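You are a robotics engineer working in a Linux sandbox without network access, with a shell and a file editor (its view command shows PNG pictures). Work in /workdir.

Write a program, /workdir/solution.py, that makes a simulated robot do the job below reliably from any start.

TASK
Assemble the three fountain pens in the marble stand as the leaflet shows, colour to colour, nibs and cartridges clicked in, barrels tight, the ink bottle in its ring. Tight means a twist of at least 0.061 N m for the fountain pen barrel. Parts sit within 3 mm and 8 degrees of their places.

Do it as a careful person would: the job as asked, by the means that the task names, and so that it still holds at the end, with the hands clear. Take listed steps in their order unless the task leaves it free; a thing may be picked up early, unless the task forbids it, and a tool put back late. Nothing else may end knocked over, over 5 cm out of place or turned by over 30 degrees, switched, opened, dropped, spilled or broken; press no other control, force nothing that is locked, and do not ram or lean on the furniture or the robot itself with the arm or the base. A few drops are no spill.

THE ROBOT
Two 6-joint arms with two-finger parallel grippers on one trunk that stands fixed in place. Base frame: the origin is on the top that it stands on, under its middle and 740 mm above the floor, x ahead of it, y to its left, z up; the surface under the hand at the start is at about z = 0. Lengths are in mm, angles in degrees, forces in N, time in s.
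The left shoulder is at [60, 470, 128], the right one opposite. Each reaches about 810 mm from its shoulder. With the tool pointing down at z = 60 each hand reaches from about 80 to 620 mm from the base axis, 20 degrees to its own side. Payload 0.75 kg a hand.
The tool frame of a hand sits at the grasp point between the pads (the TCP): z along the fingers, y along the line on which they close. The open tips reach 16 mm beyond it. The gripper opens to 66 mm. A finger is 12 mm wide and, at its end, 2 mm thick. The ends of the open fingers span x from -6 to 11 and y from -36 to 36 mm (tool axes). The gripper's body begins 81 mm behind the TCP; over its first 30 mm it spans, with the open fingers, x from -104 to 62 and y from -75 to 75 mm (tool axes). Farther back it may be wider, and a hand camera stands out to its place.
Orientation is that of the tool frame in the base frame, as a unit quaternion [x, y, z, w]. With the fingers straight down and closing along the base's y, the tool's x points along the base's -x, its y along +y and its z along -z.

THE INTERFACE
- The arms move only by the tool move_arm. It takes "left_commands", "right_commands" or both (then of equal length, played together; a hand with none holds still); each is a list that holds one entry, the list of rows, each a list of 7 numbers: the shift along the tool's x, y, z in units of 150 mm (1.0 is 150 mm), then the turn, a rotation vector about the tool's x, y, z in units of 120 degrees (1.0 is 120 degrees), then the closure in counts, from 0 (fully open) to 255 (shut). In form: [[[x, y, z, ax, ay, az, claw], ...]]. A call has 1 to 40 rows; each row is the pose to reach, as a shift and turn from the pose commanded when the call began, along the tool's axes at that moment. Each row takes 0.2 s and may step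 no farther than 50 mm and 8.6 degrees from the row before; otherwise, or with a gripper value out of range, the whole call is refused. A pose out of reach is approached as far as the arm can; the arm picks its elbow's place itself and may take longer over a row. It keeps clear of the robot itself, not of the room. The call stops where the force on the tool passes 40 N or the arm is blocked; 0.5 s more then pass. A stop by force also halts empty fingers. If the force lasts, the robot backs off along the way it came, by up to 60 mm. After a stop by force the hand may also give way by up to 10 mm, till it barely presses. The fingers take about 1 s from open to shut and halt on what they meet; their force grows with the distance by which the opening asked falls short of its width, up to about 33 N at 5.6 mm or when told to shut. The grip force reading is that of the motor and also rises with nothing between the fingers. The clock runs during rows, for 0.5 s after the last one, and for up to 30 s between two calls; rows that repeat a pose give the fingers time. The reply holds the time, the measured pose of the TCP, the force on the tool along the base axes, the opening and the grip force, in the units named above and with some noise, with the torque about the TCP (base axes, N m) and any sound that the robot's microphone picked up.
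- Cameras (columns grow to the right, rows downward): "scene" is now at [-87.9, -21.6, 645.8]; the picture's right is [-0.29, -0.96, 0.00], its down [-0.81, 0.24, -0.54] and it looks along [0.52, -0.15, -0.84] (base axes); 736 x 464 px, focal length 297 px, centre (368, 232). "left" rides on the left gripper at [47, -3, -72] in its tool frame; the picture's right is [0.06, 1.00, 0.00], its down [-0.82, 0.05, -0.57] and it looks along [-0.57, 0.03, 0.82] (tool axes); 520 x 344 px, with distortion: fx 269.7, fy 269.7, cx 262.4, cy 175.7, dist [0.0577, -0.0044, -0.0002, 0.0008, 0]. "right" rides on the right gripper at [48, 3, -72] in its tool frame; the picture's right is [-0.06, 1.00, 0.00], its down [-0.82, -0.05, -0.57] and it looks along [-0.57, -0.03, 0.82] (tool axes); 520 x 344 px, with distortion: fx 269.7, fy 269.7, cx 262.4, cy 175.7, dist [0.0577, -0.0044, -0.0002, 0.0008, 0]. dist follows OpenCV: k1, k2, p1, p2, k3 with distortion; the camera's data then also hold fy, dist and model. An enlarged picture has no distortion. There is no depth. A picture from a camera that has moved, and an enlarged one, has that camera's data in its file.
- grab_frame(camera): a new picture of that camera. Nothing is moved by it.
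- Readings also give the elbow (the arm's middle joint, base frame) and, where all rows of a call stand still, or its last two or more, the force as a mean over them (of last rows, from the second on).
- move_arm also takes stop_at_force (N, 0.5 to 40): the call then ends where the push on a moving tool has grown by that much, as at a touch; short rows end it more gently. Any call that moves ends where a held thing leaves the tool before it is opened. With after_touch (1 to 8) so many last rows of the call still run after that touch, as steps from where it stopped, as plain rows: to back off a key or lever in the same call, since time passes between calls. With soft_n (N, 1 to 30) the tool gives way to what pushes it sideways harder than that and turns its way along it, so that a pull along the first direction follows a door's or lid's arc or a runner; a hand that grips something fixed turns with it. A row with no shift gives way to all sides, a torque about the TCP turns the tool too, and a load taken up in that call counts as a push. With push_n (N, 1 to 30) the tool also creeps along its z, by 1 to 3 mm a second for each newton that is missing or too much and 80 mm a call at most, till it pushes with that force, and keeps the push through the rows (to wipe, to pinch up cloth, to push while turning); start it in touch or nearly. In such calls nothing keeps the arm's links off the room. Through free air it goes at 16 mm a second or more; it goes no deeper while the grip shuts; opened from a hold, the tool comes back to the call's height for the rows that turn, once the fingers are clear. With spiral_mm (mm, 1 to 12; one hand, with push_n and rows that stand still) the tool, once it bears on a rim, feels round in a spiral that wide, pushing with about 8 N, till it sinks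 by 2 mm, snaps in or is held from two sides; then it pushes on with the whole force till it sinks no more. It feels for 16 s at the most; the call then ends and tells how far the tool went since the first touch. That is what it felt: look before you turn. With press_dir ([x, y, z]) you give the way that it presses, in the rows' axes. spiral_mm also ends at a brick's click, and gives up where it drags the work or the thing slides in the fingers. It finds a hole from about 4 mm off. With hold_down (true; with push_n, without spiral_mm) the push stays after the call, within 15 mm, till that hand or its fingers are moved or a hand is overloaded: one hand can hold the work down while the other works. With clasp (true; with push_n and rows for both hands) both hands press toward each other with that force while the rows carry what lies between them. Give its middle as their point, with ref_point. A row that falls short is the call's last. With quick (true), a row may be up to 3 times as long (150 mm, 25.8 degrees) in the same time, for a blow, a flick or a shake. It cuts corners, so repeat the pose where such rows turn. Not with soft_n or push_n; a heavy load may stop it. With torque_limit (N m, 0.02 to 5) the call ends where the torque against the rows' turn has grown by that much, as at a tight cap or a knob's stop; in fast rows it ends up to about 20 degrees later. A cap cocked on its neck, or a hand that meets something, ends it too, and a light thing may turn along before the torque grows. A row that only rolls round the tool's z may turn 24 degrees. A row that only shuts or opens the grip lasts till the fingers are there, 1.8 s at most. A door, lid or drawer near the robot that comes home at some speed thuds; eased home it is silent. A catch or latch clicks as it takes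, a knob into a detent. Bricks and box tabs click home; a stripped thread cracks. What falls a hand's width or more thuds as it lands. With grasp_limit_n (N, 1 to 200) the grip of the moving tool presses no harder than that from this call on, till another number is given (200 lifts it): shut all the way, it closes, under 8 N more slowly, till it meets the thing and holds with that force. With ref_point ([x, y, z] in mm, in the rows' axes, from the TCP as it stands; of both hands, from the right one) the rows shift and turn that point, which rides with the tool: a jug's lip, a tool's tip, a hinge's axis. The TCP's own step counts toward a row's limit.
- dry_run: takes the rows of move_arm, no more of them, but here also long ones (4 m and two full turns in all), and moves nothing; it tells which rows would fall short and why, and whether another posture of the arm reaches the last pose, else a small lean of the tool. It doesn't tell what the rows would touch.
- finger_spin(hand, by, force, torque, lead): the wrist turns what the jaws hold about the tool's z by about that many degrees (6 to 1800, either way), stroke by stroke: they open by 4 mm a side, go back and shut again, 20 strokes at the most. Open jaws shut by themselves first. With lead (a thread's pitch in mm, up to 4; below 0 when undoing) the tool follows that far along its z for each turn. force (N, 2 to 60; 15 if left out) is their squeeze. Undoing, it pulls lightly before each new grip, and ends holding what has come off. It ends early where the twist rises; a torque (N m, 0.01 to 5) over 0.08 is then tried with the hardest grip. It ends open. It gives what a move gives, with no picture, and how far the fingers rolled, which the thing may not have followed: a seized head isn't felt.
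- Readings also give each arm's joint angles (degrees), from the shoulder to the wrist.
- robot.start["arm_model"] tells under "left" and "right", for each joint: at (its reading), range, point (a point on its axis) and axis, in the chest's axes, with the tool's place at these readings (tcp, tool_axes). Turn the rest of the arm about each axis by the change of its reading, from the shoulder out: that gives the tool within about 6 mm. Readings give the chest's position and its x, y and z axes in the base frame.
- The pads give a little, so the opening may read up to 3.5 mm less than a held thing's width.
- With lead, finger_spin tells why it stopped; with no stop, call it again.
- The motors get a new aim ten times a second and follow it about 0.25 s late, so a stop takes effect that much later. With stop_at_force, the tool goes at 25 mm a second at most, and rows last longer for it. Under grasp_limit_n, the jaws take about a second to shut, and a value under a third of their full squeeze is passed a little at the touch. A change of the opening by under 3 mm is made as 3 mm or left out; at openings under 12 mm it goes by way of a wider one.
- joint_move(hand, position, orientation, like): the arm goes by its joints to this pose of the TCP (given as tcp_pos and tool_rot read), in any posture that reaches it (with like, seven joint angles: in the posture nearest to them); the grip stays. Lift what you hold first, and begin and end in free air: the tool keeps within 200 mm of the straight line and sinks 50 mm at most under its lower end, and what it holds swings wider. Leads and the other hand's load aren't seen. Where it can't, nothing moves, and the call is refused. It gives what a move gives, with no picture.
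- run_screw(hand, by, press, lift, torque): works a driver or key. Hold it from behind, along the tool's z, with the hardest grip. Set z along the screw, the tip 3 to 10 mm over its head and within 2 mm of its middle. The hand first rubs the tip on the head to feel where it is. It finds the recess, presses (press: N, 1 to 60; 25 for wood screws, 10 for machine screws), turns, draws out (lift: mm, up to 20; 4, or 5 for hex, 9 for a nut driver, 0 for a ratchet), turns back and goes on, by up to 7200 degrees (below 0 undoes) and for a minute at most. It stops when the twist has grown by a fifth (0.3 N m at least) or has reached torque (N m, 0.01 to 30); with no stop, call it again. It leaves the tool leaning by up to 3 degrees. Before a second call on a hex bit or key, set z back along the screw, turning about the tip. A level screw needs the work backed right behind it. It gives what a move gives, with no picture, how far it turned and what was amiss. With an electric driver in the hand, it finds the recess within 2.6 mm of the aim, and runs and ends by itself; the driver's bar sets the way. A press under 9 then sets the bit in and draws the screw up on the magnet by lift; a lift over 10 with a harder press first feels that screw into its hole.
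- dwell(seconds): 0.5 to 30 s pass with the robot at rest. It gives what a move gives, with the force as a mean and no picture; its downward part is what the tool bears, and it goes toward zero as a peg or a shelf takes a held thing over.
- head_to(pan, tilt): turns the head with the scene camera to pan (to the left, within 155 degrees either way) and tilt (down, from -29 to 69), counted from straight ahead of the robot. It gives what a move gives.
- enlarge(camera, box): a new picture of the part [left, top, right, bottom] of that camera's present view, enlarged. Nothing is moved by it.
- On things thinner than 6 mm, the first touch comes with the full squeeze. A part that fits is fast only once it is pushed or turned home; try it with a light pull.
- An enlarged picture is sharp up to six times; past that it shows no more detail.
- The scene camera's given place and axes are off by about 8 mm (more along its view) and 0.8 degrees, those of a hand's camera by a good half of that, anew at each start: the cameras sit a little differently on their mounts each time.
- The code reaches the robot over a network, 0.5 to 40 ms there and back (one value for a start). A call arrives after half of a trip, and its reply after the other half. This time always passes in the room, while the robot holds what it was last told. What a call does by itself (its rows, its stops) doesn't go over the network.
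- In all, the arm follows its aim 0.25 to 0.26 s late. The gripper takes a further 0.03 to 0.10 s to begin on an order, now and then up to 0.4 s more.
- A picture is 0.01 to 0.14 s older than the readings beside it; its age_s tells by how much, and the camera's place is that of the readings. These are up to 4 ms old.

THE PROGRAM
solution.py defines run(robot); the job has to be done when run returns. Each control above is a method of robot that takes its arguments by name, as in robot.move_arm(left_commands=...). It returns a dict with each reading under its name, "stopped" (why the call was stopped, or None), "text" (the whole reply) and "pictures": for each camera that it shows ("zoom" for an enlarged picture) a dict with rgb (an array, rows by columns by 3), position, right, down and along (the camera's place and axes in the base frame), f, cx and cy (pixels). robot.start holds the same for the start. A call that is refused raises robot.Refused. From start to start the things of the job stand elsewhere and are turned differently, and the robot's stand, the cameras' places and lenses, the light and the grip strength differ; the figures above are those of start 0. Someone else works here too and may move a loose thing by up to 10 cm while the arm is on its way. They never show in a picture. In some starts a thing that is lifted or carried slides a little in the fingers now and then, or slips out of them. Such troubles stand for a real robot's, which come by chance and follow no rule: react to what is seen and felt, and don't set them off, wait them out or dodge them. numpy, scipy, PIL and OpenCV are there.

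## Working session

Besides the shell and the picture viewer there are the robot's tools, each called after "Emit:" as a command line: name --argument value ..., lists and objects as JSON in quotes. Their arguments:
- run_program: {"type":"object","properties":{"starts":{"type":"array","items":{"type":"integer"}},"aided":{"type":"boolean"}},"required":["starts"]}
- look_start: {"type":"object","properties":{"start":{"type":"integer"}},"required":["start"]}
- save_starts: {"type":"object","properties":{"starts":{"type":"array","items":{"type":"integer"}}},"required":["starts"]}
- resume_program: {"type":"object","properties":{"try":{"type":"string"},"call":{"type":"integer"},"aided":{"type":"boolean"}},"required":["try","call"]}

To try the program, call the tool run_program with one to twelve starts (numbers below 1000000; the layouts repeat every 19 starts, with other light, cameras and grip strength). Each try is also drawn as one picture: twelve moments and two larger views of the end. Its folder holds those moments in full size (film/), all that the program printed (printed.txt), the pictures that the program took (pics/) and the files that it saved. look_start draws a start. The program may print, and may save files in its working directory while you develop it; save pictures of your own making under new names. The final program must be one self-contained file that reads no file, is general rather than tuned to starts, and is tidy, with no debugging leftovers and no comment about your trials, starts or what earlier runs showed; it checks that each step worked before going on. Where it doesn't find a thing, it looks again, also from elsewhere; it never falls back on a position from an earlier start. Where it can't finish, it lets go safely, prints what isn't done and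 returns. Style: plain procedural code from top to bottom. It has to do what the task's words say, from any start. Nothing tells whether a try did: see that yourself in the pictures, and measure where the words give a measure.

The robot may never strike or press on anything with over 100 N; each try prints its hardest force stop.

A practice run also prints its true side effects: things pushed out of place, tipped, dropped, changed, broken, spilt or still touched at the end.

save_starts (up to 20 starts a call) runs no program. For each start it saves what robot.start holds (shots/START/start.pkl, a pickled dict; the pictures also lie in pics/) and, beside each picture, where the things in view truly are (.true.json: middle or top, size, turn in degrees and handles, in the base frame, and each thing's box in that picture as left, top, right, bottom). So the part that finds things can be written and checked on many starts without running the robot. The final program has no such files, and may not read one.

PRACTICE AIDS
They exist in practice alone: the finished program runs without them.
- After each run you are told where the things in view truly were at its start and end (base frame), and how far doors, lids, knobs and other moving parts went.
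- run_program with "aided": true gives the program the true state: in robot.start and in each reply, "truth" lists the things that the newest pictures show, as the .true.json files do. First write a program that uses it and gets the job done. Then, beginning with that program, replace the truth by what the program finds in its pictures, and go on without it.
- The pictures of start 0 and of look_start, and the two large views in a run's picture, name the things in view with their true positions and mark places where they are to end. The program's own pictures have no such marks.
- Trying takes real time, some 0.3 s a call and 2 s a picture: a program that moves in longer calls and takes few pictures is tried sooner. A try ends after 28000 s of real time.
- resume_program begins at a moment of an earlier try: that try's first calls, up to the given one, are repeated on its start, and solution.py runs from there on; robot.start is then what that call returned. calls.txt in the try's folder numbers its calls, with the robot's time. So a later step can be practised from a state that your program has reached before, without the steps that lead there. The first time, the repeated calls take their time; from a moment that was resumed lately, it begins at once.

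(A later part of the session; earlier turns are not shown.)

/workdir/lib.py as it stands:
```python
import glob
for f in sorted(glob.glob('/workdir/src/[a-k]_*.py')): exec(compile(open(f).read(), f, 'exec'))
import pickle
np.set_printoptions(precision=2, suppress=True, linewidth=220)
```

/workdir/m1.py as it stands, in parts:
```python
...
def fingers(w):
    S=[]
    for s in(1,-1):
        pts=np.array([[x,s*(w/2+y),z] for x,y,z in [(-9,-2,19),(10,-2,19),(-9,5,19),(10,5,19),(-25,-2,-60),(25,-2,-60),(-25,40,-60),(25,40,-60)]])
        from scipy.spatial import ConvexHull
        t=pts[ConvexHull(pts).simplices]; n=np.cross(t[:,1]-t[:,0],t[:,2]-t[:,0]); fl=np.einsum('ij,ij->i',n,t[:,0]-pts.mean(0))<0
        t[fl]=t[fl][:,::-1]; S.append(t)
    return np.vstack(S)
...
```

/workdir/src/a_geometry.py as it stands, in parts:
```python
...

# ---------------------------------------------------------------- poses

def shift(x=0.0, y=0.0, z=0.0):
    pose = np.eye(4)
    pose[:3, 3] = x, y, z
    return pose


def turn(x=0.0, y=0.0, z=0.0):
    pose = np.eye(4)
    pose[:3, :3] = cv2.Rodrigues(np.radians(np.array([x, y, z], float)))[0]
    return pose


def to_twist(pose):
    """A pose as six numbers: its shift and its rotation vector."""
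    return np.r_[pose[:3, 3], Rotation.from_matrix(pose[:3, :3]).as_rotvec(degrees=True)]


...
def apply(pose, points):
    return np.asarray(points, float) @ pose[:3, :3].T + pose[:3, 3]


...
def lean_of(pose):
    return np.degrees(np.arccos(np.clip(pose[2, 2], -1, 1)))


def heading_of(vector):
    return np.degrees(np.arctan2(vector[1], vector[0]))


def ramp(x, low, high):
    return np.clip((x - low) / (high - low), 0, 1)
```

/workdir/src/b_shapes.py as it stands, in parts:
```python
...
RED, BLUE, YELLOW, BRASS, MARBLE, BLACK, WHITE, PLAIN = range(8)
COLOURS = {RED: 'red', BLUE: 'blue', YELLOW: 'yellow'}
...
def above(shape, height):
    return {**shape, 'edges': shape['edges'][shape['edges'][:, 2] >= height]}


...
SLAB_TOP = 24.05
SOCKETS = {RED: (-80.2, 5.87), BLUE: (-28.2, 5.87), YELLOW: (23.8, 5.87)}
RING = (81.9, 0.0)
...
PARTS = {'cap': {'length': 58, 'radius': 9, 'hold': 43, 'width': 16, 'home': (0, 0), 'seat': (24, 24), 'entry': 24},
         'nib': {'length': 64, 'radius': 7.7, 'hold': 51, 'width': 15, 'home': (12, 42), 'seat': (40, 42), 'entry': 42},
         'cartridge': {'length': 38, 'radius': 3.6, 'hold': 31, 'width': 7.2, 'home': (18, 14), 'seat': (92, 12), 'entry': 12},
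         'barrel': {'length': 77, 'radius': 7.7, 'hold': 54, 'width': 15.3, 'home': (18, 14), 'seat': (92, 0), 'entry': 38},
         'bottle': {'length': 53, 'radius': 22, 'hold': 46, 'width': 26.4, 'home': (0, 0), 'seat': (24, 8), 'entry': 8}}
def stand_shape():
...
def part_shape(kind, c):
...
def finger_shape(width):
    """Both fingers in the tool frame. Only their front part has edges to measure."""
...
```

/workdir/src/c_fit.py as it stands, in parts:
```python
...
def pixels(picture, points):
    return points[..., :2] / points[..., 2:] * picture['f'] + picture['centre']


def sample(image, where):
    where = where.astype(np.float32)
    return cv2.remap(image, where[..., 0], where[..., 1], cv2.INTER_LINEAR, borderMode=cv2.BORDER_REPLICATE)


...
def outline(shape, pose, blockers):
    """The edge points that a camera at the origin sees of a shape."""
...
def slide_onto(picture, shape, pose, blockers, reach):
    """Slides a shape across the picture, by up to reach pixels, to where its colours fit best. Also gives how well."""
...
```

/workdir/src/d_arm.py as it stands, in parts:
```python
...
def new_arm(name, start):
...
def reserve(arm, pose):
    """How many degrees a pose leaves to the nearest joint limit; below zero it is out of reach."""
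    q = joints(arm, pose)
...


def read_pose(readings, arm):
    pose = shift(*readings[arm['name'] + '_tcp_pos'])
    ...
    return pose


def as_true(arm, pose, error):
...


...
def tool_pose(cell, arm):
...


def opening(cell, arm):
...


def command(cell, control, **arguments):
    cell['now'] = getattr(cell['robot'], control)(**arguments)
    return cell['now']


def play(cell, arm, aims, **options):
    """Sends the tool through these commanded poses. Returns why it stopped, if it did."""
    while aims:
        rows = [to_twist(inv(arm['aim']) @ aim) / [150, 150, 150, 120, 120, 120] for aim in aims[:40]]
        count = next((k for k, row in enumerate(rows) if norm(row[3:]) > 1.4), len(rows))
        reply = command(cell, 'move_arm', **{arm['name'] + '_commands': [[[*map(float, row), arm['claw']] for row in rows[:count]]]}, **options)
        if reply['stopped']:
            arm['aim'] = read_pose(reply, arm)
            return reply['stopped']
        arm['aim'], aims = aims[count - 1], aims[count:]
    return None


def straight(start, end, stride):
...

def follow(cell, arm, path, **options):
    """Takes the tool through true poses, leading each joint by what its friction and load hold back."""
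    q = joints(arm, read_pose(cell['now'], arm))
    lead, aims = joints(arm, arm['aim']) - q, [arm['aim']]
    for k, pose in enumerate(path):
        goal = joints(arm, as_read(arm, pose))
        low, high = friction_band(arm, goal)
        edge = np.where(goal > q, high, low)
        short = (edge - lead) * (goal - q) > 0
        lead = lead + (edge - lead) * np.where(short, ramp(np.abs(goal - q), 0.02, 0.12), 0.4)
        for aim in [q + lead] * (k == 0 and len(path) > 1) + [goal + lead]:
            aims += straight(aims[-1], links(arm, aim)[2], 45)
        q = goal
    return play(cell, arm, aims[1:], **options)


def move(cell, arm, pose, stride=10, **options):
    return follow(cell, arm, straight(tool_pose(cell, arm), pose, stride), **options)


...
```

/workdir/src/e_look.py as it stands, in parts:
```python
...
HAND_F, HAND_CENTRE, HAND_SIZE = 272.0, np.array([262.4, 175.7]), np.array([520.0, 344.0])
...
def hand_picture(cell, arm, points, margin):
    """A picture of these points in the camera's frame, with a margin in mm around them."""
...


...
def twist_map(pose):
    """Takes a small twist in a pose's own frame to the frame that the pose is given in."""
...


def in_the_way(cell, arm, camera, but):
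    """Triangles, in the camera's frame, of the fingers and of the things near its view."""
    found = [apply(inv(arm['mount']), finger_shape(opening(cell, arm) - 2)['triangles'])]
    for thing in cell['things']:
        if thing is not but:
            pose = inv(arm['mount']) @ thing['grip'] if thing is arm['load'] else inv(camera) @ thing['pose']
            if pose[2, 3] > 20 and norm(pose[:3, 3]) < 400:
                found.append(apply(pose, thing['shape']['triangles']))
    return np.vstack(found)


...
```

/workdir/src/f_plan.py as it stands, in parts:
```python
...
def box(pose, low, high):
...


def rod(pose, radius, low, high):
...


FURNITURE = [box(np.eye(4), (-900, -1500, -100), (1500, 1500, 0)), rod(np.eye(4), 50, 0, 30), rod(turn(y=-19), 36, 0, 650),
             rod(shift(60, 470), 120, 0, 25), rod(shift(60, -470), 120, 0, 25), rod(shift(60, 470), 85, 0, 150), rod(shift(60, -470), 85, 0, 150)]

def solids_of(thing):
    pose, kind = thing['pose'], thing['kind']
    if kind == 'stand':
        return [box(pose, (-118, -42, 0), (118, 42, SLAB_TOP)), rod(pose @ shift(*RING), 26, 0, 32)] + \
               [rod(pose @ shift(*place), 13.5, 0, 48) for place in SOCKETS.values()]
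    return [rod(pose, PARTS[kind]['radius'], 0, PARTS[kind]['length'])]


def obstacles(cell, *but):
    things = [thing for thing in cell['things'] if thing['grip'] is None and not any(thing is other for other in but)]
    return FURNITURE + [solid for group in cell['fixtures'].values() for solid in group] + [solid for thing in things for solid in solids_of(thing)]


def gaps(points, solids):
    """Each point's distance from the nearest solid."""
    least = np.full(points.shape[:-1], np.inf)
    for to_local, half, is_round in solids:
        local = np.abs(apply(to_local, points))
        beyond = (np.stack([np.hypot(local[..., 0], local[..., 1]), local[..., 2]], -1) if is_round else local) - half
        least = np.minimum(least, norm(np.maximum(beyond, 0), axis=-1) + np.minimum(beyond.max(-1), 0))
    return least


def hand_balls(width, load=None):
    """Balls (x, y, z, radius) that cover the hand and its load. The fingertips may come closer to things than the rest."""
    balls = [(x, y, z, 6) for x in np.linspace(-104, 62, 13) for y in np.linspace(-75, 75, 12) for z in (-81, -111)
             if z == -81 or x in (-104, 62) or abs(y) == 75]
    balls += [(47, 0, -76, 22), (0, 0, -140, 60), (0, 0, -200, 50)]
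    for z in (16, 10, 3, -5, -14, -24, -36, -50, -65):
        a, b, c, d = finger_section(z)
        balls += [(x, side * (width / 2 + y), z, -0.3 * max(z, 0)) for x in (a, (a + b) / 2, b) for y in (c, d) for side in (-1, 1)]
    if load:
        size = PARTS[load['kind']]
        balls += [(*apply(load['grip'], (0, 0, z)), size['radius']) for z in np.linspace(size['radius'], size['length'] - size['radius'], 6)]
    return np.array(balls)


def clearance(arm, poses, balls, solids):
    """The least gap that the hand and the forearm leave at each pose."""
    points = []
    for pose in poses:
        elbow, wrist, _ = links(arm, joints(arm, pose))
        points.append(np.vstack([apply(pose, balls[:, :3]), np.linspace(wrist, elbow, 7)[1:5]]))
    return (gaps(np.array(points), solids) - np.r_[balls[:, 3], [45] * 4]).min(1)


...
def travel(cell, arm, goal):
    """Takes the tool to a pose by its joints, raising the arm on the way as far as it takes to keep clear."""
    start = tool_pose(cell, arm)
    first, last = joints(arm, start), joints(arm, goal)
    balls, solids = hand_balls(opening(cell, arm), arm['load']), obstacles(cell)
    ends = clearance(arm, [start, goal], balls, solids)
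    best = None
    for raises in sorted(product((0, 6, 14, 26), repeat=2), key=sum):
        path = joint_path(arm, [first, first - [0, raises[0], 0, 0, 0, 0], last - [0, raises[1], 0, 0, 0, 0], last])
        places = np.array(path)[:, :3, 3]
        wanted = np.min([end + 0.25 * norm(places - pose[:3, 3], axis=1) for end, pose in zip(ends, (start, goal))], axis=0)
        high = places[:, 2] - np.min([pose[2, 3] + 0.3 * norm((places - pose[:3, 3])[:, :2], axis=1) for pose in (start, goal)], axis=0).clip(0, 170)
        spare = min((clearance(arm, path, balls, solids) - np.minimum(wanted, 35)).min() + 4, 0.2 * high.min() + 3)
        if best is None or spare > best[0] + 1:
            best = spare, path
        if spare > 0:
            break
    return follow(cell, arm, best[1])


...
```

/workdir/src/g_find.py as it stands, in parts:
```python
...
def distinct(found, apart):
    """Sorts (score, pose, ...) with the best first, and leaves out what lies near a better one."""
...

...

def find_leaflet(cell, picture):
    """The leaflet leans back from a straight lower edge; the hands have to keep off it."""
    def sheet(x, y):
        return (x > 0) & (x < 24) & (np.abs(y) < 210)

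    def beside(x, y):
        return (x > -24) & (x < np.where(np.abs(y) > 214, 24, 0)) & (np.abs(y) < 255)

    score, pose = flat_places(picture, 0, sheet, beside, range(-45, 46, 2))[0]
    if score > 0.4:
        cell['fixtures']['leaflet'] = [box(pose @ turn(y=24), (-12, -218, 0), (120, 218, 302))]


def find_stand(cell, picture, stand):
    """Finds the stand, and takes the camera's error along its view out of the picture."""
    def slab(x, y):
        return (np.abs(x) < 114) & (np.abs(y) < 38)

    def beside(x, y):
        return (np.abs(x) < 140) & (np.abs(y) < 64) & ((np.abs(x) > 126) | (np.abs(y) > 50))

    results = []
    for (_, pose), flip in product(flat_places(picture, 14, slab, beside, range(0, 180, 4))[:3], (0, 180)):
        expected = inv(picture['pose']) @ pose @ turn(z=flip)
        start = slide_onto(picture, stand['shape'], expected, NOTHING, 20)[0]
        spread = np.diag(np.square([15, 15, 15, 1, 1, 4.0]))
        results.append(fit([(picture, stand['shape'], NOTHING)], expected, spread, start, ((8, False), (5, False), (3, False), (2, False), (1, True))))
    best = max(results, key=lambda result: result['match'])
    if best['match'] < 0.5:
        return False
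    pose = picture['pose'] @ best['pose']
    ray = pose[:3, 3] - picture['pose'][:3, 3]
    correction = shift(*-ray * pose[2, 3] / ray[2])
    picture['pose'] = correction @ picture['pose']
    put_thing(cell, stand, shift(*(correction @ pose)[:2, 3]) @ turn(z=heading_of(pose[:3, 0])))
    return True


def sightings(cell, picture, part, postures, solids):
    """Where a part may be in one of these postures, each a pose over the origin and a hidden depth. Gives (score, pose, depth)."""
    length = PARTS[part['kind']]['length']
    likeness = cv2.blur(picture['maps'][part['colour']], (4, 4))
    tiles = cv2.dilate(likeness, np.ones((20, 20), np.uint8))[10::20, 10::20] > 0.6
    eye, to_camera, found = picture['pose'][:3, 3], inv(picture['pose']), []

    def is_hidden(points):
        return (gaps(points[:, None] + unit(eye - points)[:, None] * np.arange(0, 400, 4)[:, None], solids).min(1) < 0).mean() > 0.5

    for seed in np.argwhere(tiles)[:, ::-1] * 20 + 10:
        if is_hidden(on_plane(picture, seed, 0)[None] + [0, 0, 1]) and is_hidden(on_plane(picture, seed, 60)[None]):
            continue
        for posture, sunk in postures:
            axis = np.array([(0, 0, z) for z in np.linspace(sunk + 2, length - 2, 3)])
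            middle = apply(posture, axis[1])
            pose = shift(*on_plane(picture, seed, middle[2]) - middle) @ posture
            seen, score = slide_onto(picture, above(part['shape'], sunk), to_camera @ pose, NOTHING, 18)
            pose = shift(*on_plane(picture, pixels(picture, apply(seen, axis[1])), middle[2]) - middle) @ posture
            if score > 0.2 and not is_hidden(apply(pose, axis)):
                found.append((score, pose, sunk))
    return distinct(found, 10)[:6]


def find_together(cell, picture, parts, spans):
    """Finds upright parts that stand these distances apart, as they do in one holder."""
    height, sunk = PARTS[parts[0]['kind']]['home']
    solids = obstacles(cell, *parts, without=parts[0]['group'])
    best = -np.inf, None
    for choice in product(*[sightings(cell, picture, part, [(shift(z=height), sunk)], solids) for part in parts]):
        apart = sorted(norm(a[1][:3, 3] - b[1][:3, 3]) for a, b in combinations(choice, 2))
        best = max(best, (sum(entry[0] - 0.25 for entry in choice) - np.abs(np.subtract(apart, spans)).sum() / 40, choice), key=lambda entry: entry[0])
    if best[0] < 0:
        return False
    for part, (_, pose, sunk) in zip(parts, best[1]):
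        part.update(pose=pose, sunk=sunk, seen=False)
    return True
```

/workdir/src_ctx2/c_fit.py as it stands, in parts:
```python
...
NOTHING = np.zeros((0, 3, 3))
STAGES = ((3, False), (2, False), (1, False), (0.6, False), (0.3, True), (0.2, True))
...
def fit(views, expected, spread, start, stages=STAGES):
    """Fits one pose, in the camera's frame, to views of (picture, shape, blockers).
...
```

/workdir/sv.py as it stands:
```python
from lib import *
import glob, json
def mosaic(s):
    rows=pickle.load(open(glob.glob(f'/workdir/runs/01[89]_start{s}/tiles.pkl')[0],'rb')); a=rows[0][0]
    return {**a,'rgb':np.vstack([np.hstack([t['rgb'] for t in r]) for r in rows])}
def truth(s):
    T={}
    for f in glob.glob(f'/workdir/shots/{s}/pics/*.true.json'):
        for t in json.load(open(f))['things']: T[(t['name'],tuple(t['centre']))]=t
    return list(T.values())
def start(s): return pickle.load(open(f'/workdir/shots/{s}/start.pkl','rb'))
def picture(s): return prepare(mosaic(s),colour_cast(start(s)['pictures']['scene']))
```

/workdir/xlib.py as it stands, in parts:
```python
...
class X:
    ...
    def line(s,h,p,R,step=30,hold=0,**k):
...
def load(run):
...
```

```bash
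cd /workdir; python3 - <<'E'
p='/workdir/src/e_look.py'; s=open(p).read()
a=s.index("def in_the_way(")
s=s[:a]+'''def in_the_way(cell, arm, tool, but):
    """Triangles, in the camera's frame, of the fingers and of the things near its view."""
    found = [apply(inv(arm['mount']), finger_shape(opening(cell, arm) - 1.5)['triangles'])]
    for thing in cell['things']:
        if thing is not but and thing['shape'] and thing['pose'] is not None:
            pose = inv(arm['mount']) @ (thing['grip'] if thing is arm['load'] else inv(tool) @ thing['pose'])
            if pose[2, 3] > 20 and norm(pose[:3, 3]) < 400:
                found.append(apply(pose, thing['shape']['triangles']))
    return np.vstack(found)


def best_fit(picture, shape, expected, spread, blockers, reach, size):
    """The best of the fits from several starts. A shape whose turn is in doubt is tried at several turns."""
    stages = tuple((mm, False) for mm in (8, 5) if mm < size / 20) + STAGES
    results = []
    for yaw in (-22, -7, 8, 23) if spread[5, 5] > 15 ** 2 else (0,):
        start = slide_onto(picture, shape, expected @ turn(z=yaw), blockers, reach)[0]
        results.append(fit([(picture, shape, blockers)], expected, spread, start, stages))
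        if reach < 60:
            results.append(fit([(picture, shape, blockers)], expected, spread, expected @ turn(z=yaw), ((1, True), (0.6, True)) + STAGES[-2:]))
    return max(results, key=lambda result: result['match'])


def measure(cell, arm, shape, expected, spread, blockers):
    """Fits a shape in the hand camera's frame, enlarging further while that helps."""
    points = outline(shape, expected, NOTHING)['point']
    if len(points) < 10:
        return {'match': 0}
    lever = twist_map(inv(shift(*points.mean(0))))[:3]
    doubt = 2.5 * np.sqrt(np.linalg.eigvalsh(lever @ spread @ lever.T)[-1]) + 1
    picture = hand_picture(cell, arm, apply(expected, points), doubt)
    size = np.ptp(points, axis=0).max()
    result = best_fit(picture, shape, expected, spread, blockers, doubt * picture['f'] / max(apply(expected, points.mean(0))[2], 30), size)
    if doubt > 0.3 * size and picture['f'] < 4 * HAND_F:
        picture = hand_picture(cell, arm, apply(result['pose'], points), 4)
        result = fit([(picture, shape, blockers)], expected, spread, result['pose'], STAGES[1:])
    return {**result, 'reading': picture['pose'] @ inv(arm['stated_mount'])}


def look(cell, arm, thing, doubt):
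    """Measures a thing that is not in the hand. The stand also teaches the arm its error.

    doubt gives how far the thing may be off its believed pose, along and about its own axes.
    """
    believed = thing['pose'] if thing['rest'] is None else upright(thing['pose'], thing['rest'], thing['length'] / 2)

    def seen_with(error, reading=read_pose(cell['now'], arm)):
        return inv(as_true(arm, reading, error) @ arm['mount']) @ believed

    expected = seen_with(arm['error'])
    effect = np.array([to_twist(inv(expected) @ seen_with(arm['error'] + 0.01 * e)) / 0.01 for e in np.eye(9)]).T
    spread = effect @ arm['spread'] @ effect.T + np.diag(np.square(doubt))
    result = measure(cell, arm, above(thing['shape'], thing['sunk']), expected, spread, in_the_way(cell, arm, tool_pose(cell, arm), thing))
    if result['match'] < 0.45:
        return False
    if thing['kind'] == 'stand':
        gain = arm['spread'] @ effect.T @ inv(spread)
        arm['error'] = arm['error'] + gain @ to_twist(inv(seen_with(arm['error'], result['reading'])) @ result['pose'])
        arm['spread'] = arm['spread'] - gain @ (spread - result['spread']) @ gain.T + np.eye(9) * 0.02 ** 2
    put_thing(cell, thing, as_true(arm, result['reading'], arm['error']) @ arm['mount'] @ result['pose'])
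    return True


def look_at_load(cell, arm, doubt):
    """Measures how the held part sits in the fingers. doubt is along and about the tool's axes."""
    part = arm['load']
    blockers = apply(inv(arm['mount']), finger_shape(opening(cell, arm) - 1.5)['triangles'])
    lever = twist_map(inv(shift(z=-10) @ part['grip']))
    result = measure(cell, arm, part['shape'], inv(arm['mount']) @ part['grip'], lever @ np.diag(np.square(doubt)) @ lever.T, blockers)
    if result['match'] < 0.45:
        return False
    part['grip'] = arm['mount'] @ result['pose']
    return True


'''
open(p,'w').write(s)

p='/workdir/src/a_geometry.py'; s=open(p).read()
s=s.replace('''def ramp(''','''def upright(pose, height, pivot=0.0):
    """A pose set straight at a height, by a turn about a point on its axis."""
    return shift(*apply(pose, (0, 0, pivot))[:2], height) @ turn(z=heading_of(pose[:3, 0]))


def ramp(''')
s=s.replace('''

# ---------------------------------------------------------------- poses''','''

class Setback(Exception):
    """A step did not work and has to be tried again."""


# ---------------------------------------------------------------- poses''')
open(p,'w').write(s)

p='/workdir/src/b_shapes.py'; s=open(p).read()
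s=s.replace("'hold': 51","'hold': 52")
s+='''def new_thing(kind, colour=None, **facts):
    """rest is the height at which it stands upright, sunk how deep it sits in something, on what it moves with."""
    thing = {'kind': kind, 'colour': colour, 'shape': None, 'pose': None, 'grip': None, 'rest': 0, 'sunk': 0, 'on': None, 'length': 0}
    if kind in PARTS:
        thing.update(PARTS[kind], shape=part_shape(kind, colour), rest=PARTS[kind]['home'][0], sunk=PARTS[kind]['home'][1])
    return {**thing, **facts}


def put_thing(cell, thing, pose):
    """Gives a thing a new pose; what sits on it goes along."""
    for other in cell['things']:
        if other['on'] is thing:
            put_thing(cell, other, pose @ inv(thing['pose']) @ other['pose'])
    thing['pose'] = pose


'''
open(p,'w').write(s)

p='/workdir/src/d_arm.py'; s=open(p).read()
s=s.replace('''    """Sends the tool through these commanded poses. Returns why it stopped, if it did."""''','''    """Sends the tool through these commanded poses."""''')
s=s.replace('''        if reply['stopped']:
            arm['aim'] = read_pose(reply, arm)
            return reply['stopped']
        arm['aim'], aims = aims[count - 1], aims[count:]
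    return None
''','''        if reply['stopped']:
            arm['aim'] = read_pose(reply, arm)
            raise Setback(f"the {arm['name']} arm stopped: {reply['stopped']}")
        arm['aim'], aims = aims[count - 1], aims[count:]
        if arm['load'] and opening(cell, arm) < 0.5 * arm['load']['width']:
            raise Setback('it left the fingers')
''')
s=s.replace("    return play(cell","    play(cell").replace("    return follow(cell","    follow(cell")
s=s.replace('''    cell['now'] = getattr(cell['robot'], control)(**arguments)
''','''    cell['now'] = getattr(cell['robot'], control)(**arguments)
    cell['snaps'] += any(line.startswith('heard') and 'snap' in line for line in cell['now']['text'].splitlines())
''')
open(p,'w').write(s)

p='/workdir/src/f_plan.py'; s=open(p).read()
a=s.index("def solids_of"); b=s.index("def gaps")
s=s[:a]+'''def solids_of(thing):
    pose, kind = thing['pose'], thing['kind']
    if kind == 'stand':
        sockets = [rod(pose @ shift(*place), 13.5, 0, 48) for place in SOCKETS.values()]
        return [box(pose, (-118, -42, 0), (118, 42, SLAB_TOP)), rod(pose @ shift(*RING), 26, 0, 32), *sockets]
    if kind == 'leaflet':
        return [box(pose @ turn(y=24), (-12, -218, 0), (120, 218, 302))]
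    if kind == 'holder':
        return [box(pose, (-50, -72, 0), (50, 72, thing['length']))]
    return [rod(pose, thing['radius'], 0, thing['length'])]


def obstacles(cell, *but):
    things = [thing for thing in cell['things'] if thing['pose'] is not None and thing['grip'] is None and not any(thing is other for other in but)]
    return FURNITURE + [solid for thing in things for solid in solids_of(thing)]


'''+s[b:]
s=s.replace(''' The fingertips may come closer to things than the rest."""''','''"""''').replace(", z, -0.3 * max(z, 0))",", z, 0)")
s=s.replace('''        size = PARTS[load['kind']]
        balls += [(*apply(load['grip'], (0, 0, z)), size['radius']) for z in np.linspace(size['radius'], size['length'] - size['radius'], 6)]''','''        radius = load['radius']
        balls += [(*apply(load['grip'], (0, 0, z)), radius) for z in np.linspace(radius, load['length'] - radius, 6)]''')
s=s.replace('''    """The least gap that the hand and the forearm leave at each pose."""''','''    """The gap that each ball, and the forearm, leaves at each pose."""''')
s=s.replace('''    return (gaps(np.array(points), solids) - np.r_[balls[:, 3], [45] * 4]).min(1)
''','''    return gaps(np.array(points), solids) - np.r_[balls[:, 3], [45] * 4]


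def burden(arm, poses, balls, solids):
    """How awkward poses are, by how near they come to the joints' limits and to things. The fingertips need the least room."""
    room = min(reserve(arm, pose) for pose in poses)
    if room < 2:
        return np.inf
    gap = (clearance(arm, poses, balls, solids) * np.r_[1 + 5 * ramp(balls[:, 2], -40, 16), [1] * 4]).min()
    return 3 * ramp(room, 22, 2) ** 2 + 6 * ramp(gap, 25, 2) ** 2 if gap > 2 else np.inf
''')
s=s.replace("clearance(arm, [start, goal], balls, solids)","clearance(arm, [start, goal], balls, solids).min(1)").replace("(clearance(arm, path, balls, solids) - np","(clearance(arm, path, balls, solids).min(1) - np")
s=s.replace("    return follow(cell","    follow(cell")
open(p,'w').write(s)

p='/workdir/src/g_find.py'; s=open(p).read()
s=s.replace("def find_leaflet(cell, picture):","def find_leaflet(picture):").replace('''    if score > 0.4:
        cell['fixtures']['leaflet'] = [box(pose @ turn(y=24), (-12, -218, 0), (120, 218, 302))]
''','''    return pose if score > 0.4 else None
''')
s=s.replace('''def find_stand(cell, picture, stand):
    """Finds the stand, and takes the camera's error along its view out of the picture."""
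''','''def find_stand(cell, picture):
    """Finds the stand, and takes out of the picture as much of the camera's error as the stand tells."""
    stand = cell['stand']

''')
a=s.index("    correction = shift(*-ray"); b=s.index("def sightings")
s=s[:a]+'''    correction = -ray * pose[2, 3] / ray[2] + cell['head error']
    place = pose[:3, 3] + correction
    if stand['pose'] is not None and norm(place - stand['pose'][:3, 3]) < 8:
        correction += stand['pose'][:3, 3] - place
    picture['pose'] = shift(*correction) @ picture['pose']
    put_thing(cell, stand, upright(shift(*correction) @ pose, 0))
    return True


'''+s[b:]
s=s.replace("def sightings(cell, picture, part, postures, solids):","def sightings(picture, part, postures, solids):").replace("    length = PARTS[part['kind']]['length']\n","").replace("length - 2, 3)","part['length'] - 2, 3)")
s=s.replace('''    return distinct(found, 10)[:6]
''','''    checked = []
    for score, pose, sunk in distinct(found, 10)[:5]:
        view, spread = (picture, above(part['shape'], sunk), NOTHING), np.diag(np.square([3, 3, 3, 2, 2, 20.0]))
        result = fit([view], to_camera @ pose, spread, to_camera @ pose, ((2, False), (1, False), (1, True)))
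        checked.append((score + result['match'], pose, sunk))
    return distinct(checked, 10)
''')
a=s.index("def find_together")
s=s[:a]+'''def find_together(cell, picture, parts, spans):
    """The poses of upright parts that stand these distances apart, as they do in a holder."""
    solids = obstacles(cell, *parts, *[part['on'] for part in parts])
    best = 0, None
    for choice in product(*[sightings(picture, part, [(shift(z=part['home'][0]), part['home'][1])], solids) for part in parts]):
        poses = [entry[1] for entry in choice]
        misfits = np.abs(np.subtract(spans_of(poses), spans))
        best = max(best, (sum(entry[0] - 0.7 for entry in choice) - misfits.sum() / 20, poses), key=lambda entry: entry[0])
    return best[1]


def spans_of(poses):
    return sorted(norm(a[:2, 3] - b[:2, 3]) for a, b in combinations(poses, 2))


def add_holder(cell, picture, row, height):
    """A holder has two rows of three holes; its parts stand in one, and the other is darker than the table."""
    places = np.array([part['pose'][:3, 3] for part in row]) * [1, 1, 0]
    along = np.linalg.svd(places - places.mean(0))[2][0]
    poses = [shift(*places.mean(0)) @ turn(z=heading_of(along) + side) @ shift(x=29) for side in (-90, 90)]
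    holes = [pixels(picture, apply(inv(picture['pose']) @ pose, [(30, y, height) for y in (-45, 0, 45)])) for pose in poses]
    darkest = cv2.erode(picture['rgb'].min(2), np.ones((9, 9), np.uint8))
    holder = new_thing('holder', length=height, pose=poses[sample(darkest, np.array(holes)).max(1).argmin()])
    cell['things'].append(holder)
    return holder


def survey(cell, picture):
    """Looks for everything whose place is not known yet."""
    if not find_stand(cell, picture):
        return
    if cell['leaflet']['pose'] is None:
        cell['leaflet']['pose'] = find_leaflet(picture)
    for kind, height in (('barrel', 32), ('cartridge', 32), ('nib', 54)):
        row = [part for part in cell['parts'] if part['kind'] == kind]
        if all(part['pose'] is None for part in row):
            holders = [thing for thing in cell['things'] if thing['kind'] == 'holder' and thing['length'] == height]
            poses = find_together(cell, picture, [{**part, 'on': holders[0] if holders else None} for part in row], (45, 45, 90))
            for part, pose in zip(row, poses or []):
                part['pose'] = pose
            if poses:
                holder = holders[0] if holders else add_holder(cell, picture, row, height)
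                for part in row:
                    part['on'] = holder
    for part in cell['parts']:
        if part['kind'] in ('cap', 'bottle') and part['pose'] is None:
            part['pose'] = (find_together(cell, picture, [part], ()) or [None])[0]


'''
open(p,'w').write(s)
E
cat > s1.py <<'E'
from sv import *
import sys,time
NAME=dict(cap='pen cap',nib='nib section',cartridge='ink cartridge',barrel='barrel',bottle='ink bottle')
def new_cell(s):
    st=start(s); parts=[new_thing(k,c) for k in('cap','nib','cartridge','barrel') for c in COLOURS]+[new_thing('bottle',BLACK)]
    stand=new_thing('stand',shape=stand_shape()); lf=new_thing('leaflet')
    return {'now':st,'arms':[new_arm(n,st) for n in('left','right')],'parts':parts,'stand':stand,'leaflet':lf,'things':[stand,lf]+parts,'head error':np.zeros(3)}
if __name__=='__main__':
  for s in map(int,sys.argv[1:]):
    t0=time.time(); p=picture(s); T=truth(s); cell=new_cell(s); survey(cell,p); st=cell['stand']
    ts=[t for t in T if 'stand' in t['name']][0]; d=st['pose'][:2,3]-ts['centre'][:2]; E=[]
    for part in cell['parts']:
        tt=np.array([t['centre'][:2] for t in T if NAME[part['kind']] in t['name']]+[[1e3,1e3]])
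        E.append(-1 if part['pose'] is None else int(norm(tt-(part['pose'][:2,3]-d),axis=1).min()))
    print(s,E,[(round(heading_of(h['pose'][:3,0]))) for h in cell['things'] if h['kind']=='holder'],round(time.time()-t0),flush=True)
    pickle.dump({k:v for k,v in cell.items() if k!='now'},open(f'tmp/cell{s}.pkl','wb'))
E
export OMP_NUM_THREADS=1 OPENBLAS_NUM_THREADS=1; (python3 s1.py 0 1 2 3 4 5 6 7 8 9 > tmp/s1a.txt 2>&1 &  python3 s1.py 10 11 12 13 14 15 16 17 18 > tmp/s1b.txt 2>&1; wait); cat tmp/s1a.txt tmp/s1b.txt
```

```text
0 [4, 5, 6, 5, 6, 6, 4, 3, 2, 2, 3, 0, 6] [-167, -161] 15
1 [3, 2, 3, 2, 2, 2, 1, 1, 44, 2, 1, 3, 2] [174, -10] 16
2 [2, 1, 1, 1, 1, 1, 2, 1, 0, 0, 1, 0, 0] [-158, -6] 18
3 [2, 3, 1, 2, 3, 2, 6, 5, 4, 4, 5, 4, 3] [179, 5] 20
4 [5, 2, 2, 0, 3, 0, 3, 3, 2, 3, 4, 3, 1] [165, 176] 14
5 [1, 3, 3, 4, 5, 4, 4, 4, 2, 2, 4, 2, 1] [-173, 5] 19
6 [0, 0, 0, 0, 3, 0, 0, 0, 0, 0, 1, 1, 0] [-171, -19] 16
7 [-1, 2, 1, 0, 1, 0, 1, 0, 44, 0, 0, 0, 3] [174, -15] 15
8 [2, -1, 2, 0, 3, 1, 2, 2, 2, 3, 2, 3, 4] [-145, 10] 14
9 [4, 1, 1, 3, 2, 2, 3, 2, 1, 2, 3, 2, 2] [-165, -160] 23
10 [0, 3, 2, 1, 1, 1, 1, 0, 1, 1, 2, 1, 4] [168, -13] 16
11 [1, 2, 1, 2, 2, 2, 7, 7, 6, 7, 8, 5, 4] [168, -20] 19
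12 [3, 4, 0, 1, 0, 1, 1, 44, 89, 1, 1, 1, 1] [150, 178] 14
13 [4, 2, 2, 4, 4, 4, 2, 1, 1, 2, 2, 1, 2] [-168, -12] 21
14 [1, 3, 0, 2, 1, 2, 2, 2, 3, 2, 2, 1, 4] [-160, -13] 12
15 [0, 4, 0, 0, 1, 1, 2, 1, 0, 2, 2, 0, 1] [-172, 1] 16
16 [0, 2, 1, 1, 1, 1, 2, 2, 1, 2, 1, 3, 4] [-146, 6] 12
17 [1, 3, 2, 1, 1, 0, 1510, 1472, 1433, 0, 0, 0, 1] [179, 15] 16
18 [1, 0, 0, 1, 1, 1, 1, 0, 0, 0, 1, 1, 1] [155, -35] 16
```

```bash
cd /workdir; python3 - <<'E'
from sv import *
ims=[]
for s in (1,7,8,16,13,2):
    c=pickle.load(open(f'tmp/cell{s}.pkl','rb')); p=picture(s); T=truth(s); st=c['stand']['pose']
    h=[t for t in c['things'] if t['kind']=='holder'][1]; im=p['rgb'].astype(np.uint8).copy()
    for P in (h['pose'],h['pose']@shift(x=-58)@turn(z=180)):
        for q in pixels(p,apply(inv(p['pose'])@P,[(30,y,54) for y in(-45,0,45)])): cv2.circle(im,(int(q[0]),int(q[1])),3,(0,255,0),-1)
    q=pixels(p,apply(inv(p['pose'])@h['pose'],(-30,0,54))).astype(int); ims.append(cv2.resize(im[max(0,q[1]-170):,q[0]-170:][:340,:340],None,fx=1.3,fy=1.3))
cv2.imwrite('tmp/a.png',np.vstack([np.hstack(ims[:3]),np.hstack(ims[3:])])[:,:,::-1])
E
```

```text
(no output)
```

View /workdir/tmp/a.png

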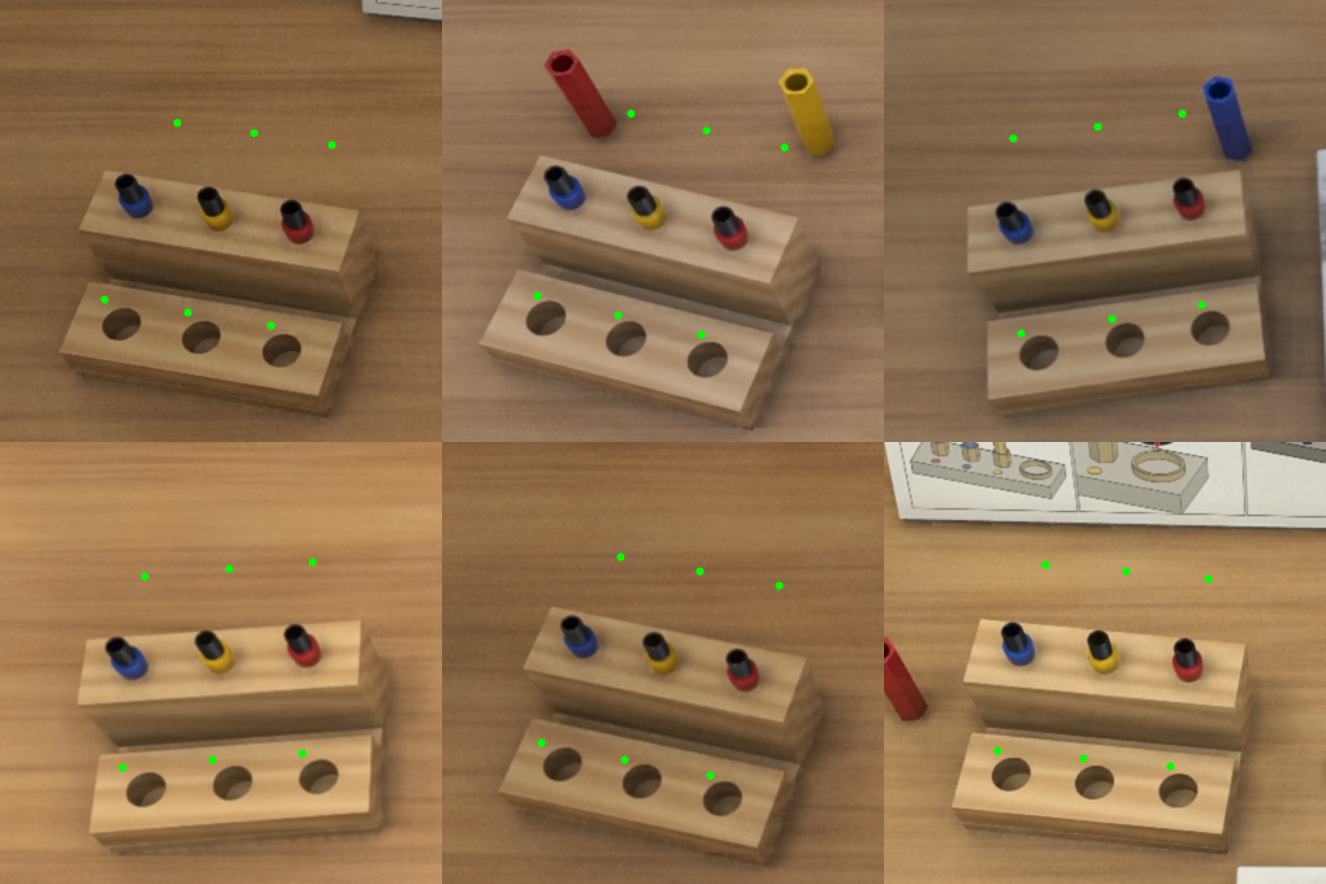

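```bash
cd /workdir; python3 - <<'E'
p='/workdir/src/g_find.py'; s=open(p).read()
s=s.replace("[(30, y, height) for y in","[(30, y, 32) for y in")
open(p,'w').write(s)
p='/workdir/src/f_plan.py'; s=open(p).read()
s=s.replace("return [box(pose, (-50, -72, 0), (50, 72, thing['length']))]","return [box(pose, (-50, -72, 0), (51, 72, 32)), box(pose, (-50, -72, 0), (-8, 72, thing['length']))]")
open(p,'w').write(s)
E
export OMP_NUM_THREADS=1 OPENBLAS_NUM_THREADS=1; (python3 s1.py 0 1 2 3 4 5 6 7 8 9 > tmp/s1a.txt 2>&1 &  python3 s1.py 10 11 12 13 14 15 16 17 18 > tmp/s1b.txt 2>&1; wait); cat tmp/s1a.txt tmp/s1b.txt | cut -c1-80
cat > src/h_hands.py <<'E'
# ---------------------------------------------------------------- choosing a hand and a grasp

TILTS = (0, -15, -30, -42, -54, 15, 30)


def grasp_pose(part, around, tilt):
    """Where the tool takes a part: turned around its axis and tilted from it, the fingertips off the table."""
    pose = part['pose'] @ turn(z=around) @ shift(z=part['hold']) @ turn(y=180 + tilt) @ shift(-3, 0, -10)
    return shift(z=max(0, 1 - apply(pose, [(-1.2, 0, 16), (8.7, 0, 16)])[:, 2].min())) @ pose


def ways_around(part, tilt):
    """The sides from which the fingers can take a part: any or a cap's flats if it stands, from above if it lies."""
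    if lean_of(part['pose']) > 30:
        return [heading_of(part['pose'][2, :2]) + (180 if tilt < 0 else 0)]
    return range(30, 360, 60) if part['kind'] == 'cap' else range(0, 360, 15)


def seat_of(cell, part):
    """The pose in which a part is to end, but for its turn."""
    if part['kind'] in ('cap', 'bottle'):
        return upright(cell['stand']['pose'], 0) @ shift(*SOCKETS.get(part['colour'], RING), part['seat'][0])
    return cell['pens'][part['colour']]['pose'] @ shift(z=part['seat'][0] - PARTS['cap']['seat'][0])


def pick_burden(arm, part, grasp, solids):
    if reserve(arm, shift(z=part['sunk'] + 12) @ grasp) < 2:
        return np.inf
    return burden(arm, [grasp, grasp @ shift(z=-50)], hand_balls(part['width'] + 18), solids)


def best_turn(arm, part, grip, seat, solids):
    """The turn about the seat's axis at which a part is easiest to put in, and how awkward that is."""
    balls, options = hand_balls(part['width'] + 12), []
    for yaw in range(0, 360, 60 if part['kind'] == 'cap' else 15):
        tool = seat @ turn(z=yaw) @ inv(grip)
        options.append((burden(arm, [tool, shift(z=part['entry'] + 15) @ tool, tool @ shift(z=-30)], balls, solids), yaw))
    return min(options)


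def choose_grasp(cell, part, seats):
    """The hand, side and tilt with which a part is easiest to take and to put at one of the seats, and that seat."""
    solids, best = obstacles(cell, part), (np.inf, None)
    for tilt, arm in product(TILTS, cell['arms']):
        cost = abs(tilt) / 15 + (tilt > 0) + 0.5 * (arm is not cell['arm'])
        if cost < best[0]:
            picking, around = min((pick_burden(arm, part, grasp_pose(part, around, tilt), solids), around) for around in ways_around(part, tilt))
            grip = inv(grasp_pose(part, around, tilt)) @ part['pose']
            for seat in seats if cost + picking < best[0] else []:
                total = cost + picking + best_turn(arm, part, grip, seat, solids)[0]
                best = min(best, (total, (arm, around, tilt, seat)), key=lambda entry: entry[0])
    return best


E
cat > p1.py <<'E'
from sv import *
import sys,time
for s in map(int,sys.argv[1:]):
    cell=pickle.load(open(f'tmp/cell{s}.pkl','rb')); cell['pens']={}; cell['arm']=None; out=''; t0=time.time()
    for part in cell['parts']:
        if part['pose'] is None: out+=' none'; continue
        seat=seat_of(cell,part); c,plan=choose_grasp(cell,part,[seat])
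        out+=' '+('X' if plan is None else '%s%d/%.0f'%(plan[0]['name'][0],plan[2],c))
        if plan: cell['arm']=plan[0]
        part['pose']=seat
        if part['kind']=='cap': cell['pens'][part['colour']]=part
    print(s,out,round(time.time()-t0),flush=True)
E
(python3 p1.py 0 1 2 3 4 5 6 7 8 9 > tmp/s1a.txt 2>&1 &  python3 p1.py 10 11 12 13 14 15 16 17 18 > tmp/s1b.txt 2>&1; wait); cat tmp/s1a.txt tmp/s1b.txt
```

```text
0 [4, 5, 6, 5, 6, 6, 4, 3, 2, 2, 3, 0, 6] [-167, -161] 25
1 [3, 2, 3, 2, 2, 2, 1, 1, 44, 2, 1, 3, 2] [174, 170] 20
2 [2, 1, 1, 1, 1, 1, 2, 1, 0, 0, 1, 0, 0] [-158, 174] 14
3 [2, 3, 1, 2, 3, 2, 6, 5, 4, 4, 5, 4, 3] [179, -175] 17
4 [5, 2, 2, 0, 3, 0, 3, 3, 2, 3, 4, 3, 1] [165, 176] 14
5 [1, 3, 3, 4, 5, 4, 4, 4, 2, 2, 4, 2, 1] [-173, -175] 14
6 [0, 0, 0, 0, 3, 0, 0, 0, 0, 0, 1, 1, 0] [-171, 161] 15
7 [2, 2, 1, 0, 1, 0, 1, 0, 44, 0, 0, 0, 3] [174, 165] 13
8 [2, 1, 2, 0, 3, 1, 2, 2, 2, 3, 2, 3, 4] [-145, -170] 16
9 [4, 1, 1, 3, 2, 2, 3, 2, 1, 2, 3, 2, 2] [-165, -160] 16
10 [0, 3, 2, 1, 1, 1, 1, 0, 1, 1, 2, 1, 4] [168, 167] 26
11 [1, 2, 1, 2, 2, 2, 7, 7, 6, 7, 8, 5, 4] [168, 160] 21
12 [3, 4, 0, 1, 0, 1, 1, 44, 89, 1, 1, 1, 1] [150, 178] 18
13 [4, 2, 2, 4, 4, 4, 2, 1, 1, 2, 2, 1, 2] [-168, 168] 17
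14 [1, 3, 0, 2, 1, 2, 2, 2, 3, 2, 2, 1, 4] [-160, 167] 14
15 [0, 4, 0, 0, 1, 1, 2, 1, 0, 2, 2, 0, 1] [-172, -179] 13
16 [0, 2, 1, 1, 1, 1, 2, 2, 1, 2, 1, 3, 4] [-146, -174] 12
17 [1, 3, 2, 1, 1, 0, 1510, 1472, 1433, 0, 0, 0, 1] [179, -165] 15
18 [1, 0, 0, 1, 1, 1, 1, 0, 0, 0, 1, 1, 1] [155, 145] 19
0  r-30/2 r-15/1 l-15/2 l30/4 l30/4 l-15/2 r0/4 r0/0 r0/0 r0/0 r0/0 r0/0 r-30/2 7
1  l0/0 r0/0 r15/2 l0/1 l0/0 l-15/2 r-15/2 r0/0 r0/0 r-15/1 r0/1 r0/0 r-30/2 3
2  l0/0 l0/0 l0/0 l0/0 l0/0 l0/1 r0/1 r0/0 r0/0 r0/0 r0/0 r0/0 r-30/2 3
3  r0/0 r0/0 r0/0 r30/4 l30/4 l-15/2 r0/0 r0/0 r0/0 r0/0 r0/0 r0/0 r-42/3 4
4  l0/0 r0/0 l-15/2 l0/0 l0/0 l-15/2 r0/1 r0/0 r0/0 r-15/1 r0/0 r0/0 r-30/3 3
5  r0/0 r0/0 l0/0 l30/4 l-15/2 l0/1 r0/4 r0/0 r0/0 r0/0 r0/0 r0/0 r-30/2 4
6  l0/1 l0/0 l0/0 l0/0 l0/0 l0/0 r0/0 r0/0 r-15/1 r0/0 r0/0 r-15/1 l-42/4 3
7  l0/0 l0/0 l0/0 l0/0 l0/0 l0/0 r-30/2 r-15/1 r0/0 r-30/2 r-15/1 r0/0 r-30/2 3
8  r0/1 l0/0 r0/0 l0/1 l0/0 l0/0 r-15/2 r0/0 r0/0 r-15/1 r-15/1 r0/0 r-30/3 2
9  l-15/2 r0/0 l0/0 l-15/2 l-15/2 l0/0 r-15/2 r0/0 r0/0 r-15/1 r-15/1 r0/0 r-30/2 2
10  l0/0 r0/0 r0/0 l0/1 l0/0 l0/2 r0/0 r0/0 r-15/1 r0/0 r-15/1 r-15/1 r-42/3 4
11  r0/0 l0/0 r0/1 r-15/2 l0/1 l0/0 r0/2 r0/0 r0/0 r-15/1 r0/0 r0/0 l-30/3 3
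12  l-15/2 l-30/2 r0/0 r-15/2 r-30/4 r-15/2 r0/1 r0/0 r0/0 r0/0 r0/0 r0/0 r-30/2 3
13  l-54/6 r0/0 r0/0 r-30/4 l-30/5 r-42/6 r0/0 r0/0 r0/0 r0/0 r0/0 r0/0 r-54/4 6
14  l0/0 l0/0 l0/0 l0/0 l0/0 l0/0 r0/0 r0/0 r0/0 r0/0 r0/0 r0/0 r-30/3 3
15  l0/0 l0/0 l0/0 l0/0 l0/0 l0/0 r-30/2 r-15/1 r0/0 r-30/2 r-15/1 r0/0 r-30/2 3
16  l0/0 l0/0 l0/0 l0/0 l0/0 l0/0 r-15/2 r0/0 r0/0 r-30/2 r-15/1 r0/0 r-30/2 3
17  l0/0 l0/0 l0/0 l0/0 l0/0 l-15/2 r-15/2 r0/0 r0/0 r-15/1 r0/0 r0/0 r-30/2 3
18  l0/0 l0/0 l-15/1 l0/0 l0/0 l-15/2 r-15/2 r0/0 r0/0 r-15/1 r0/1 r0/0 r-30/2 3
```

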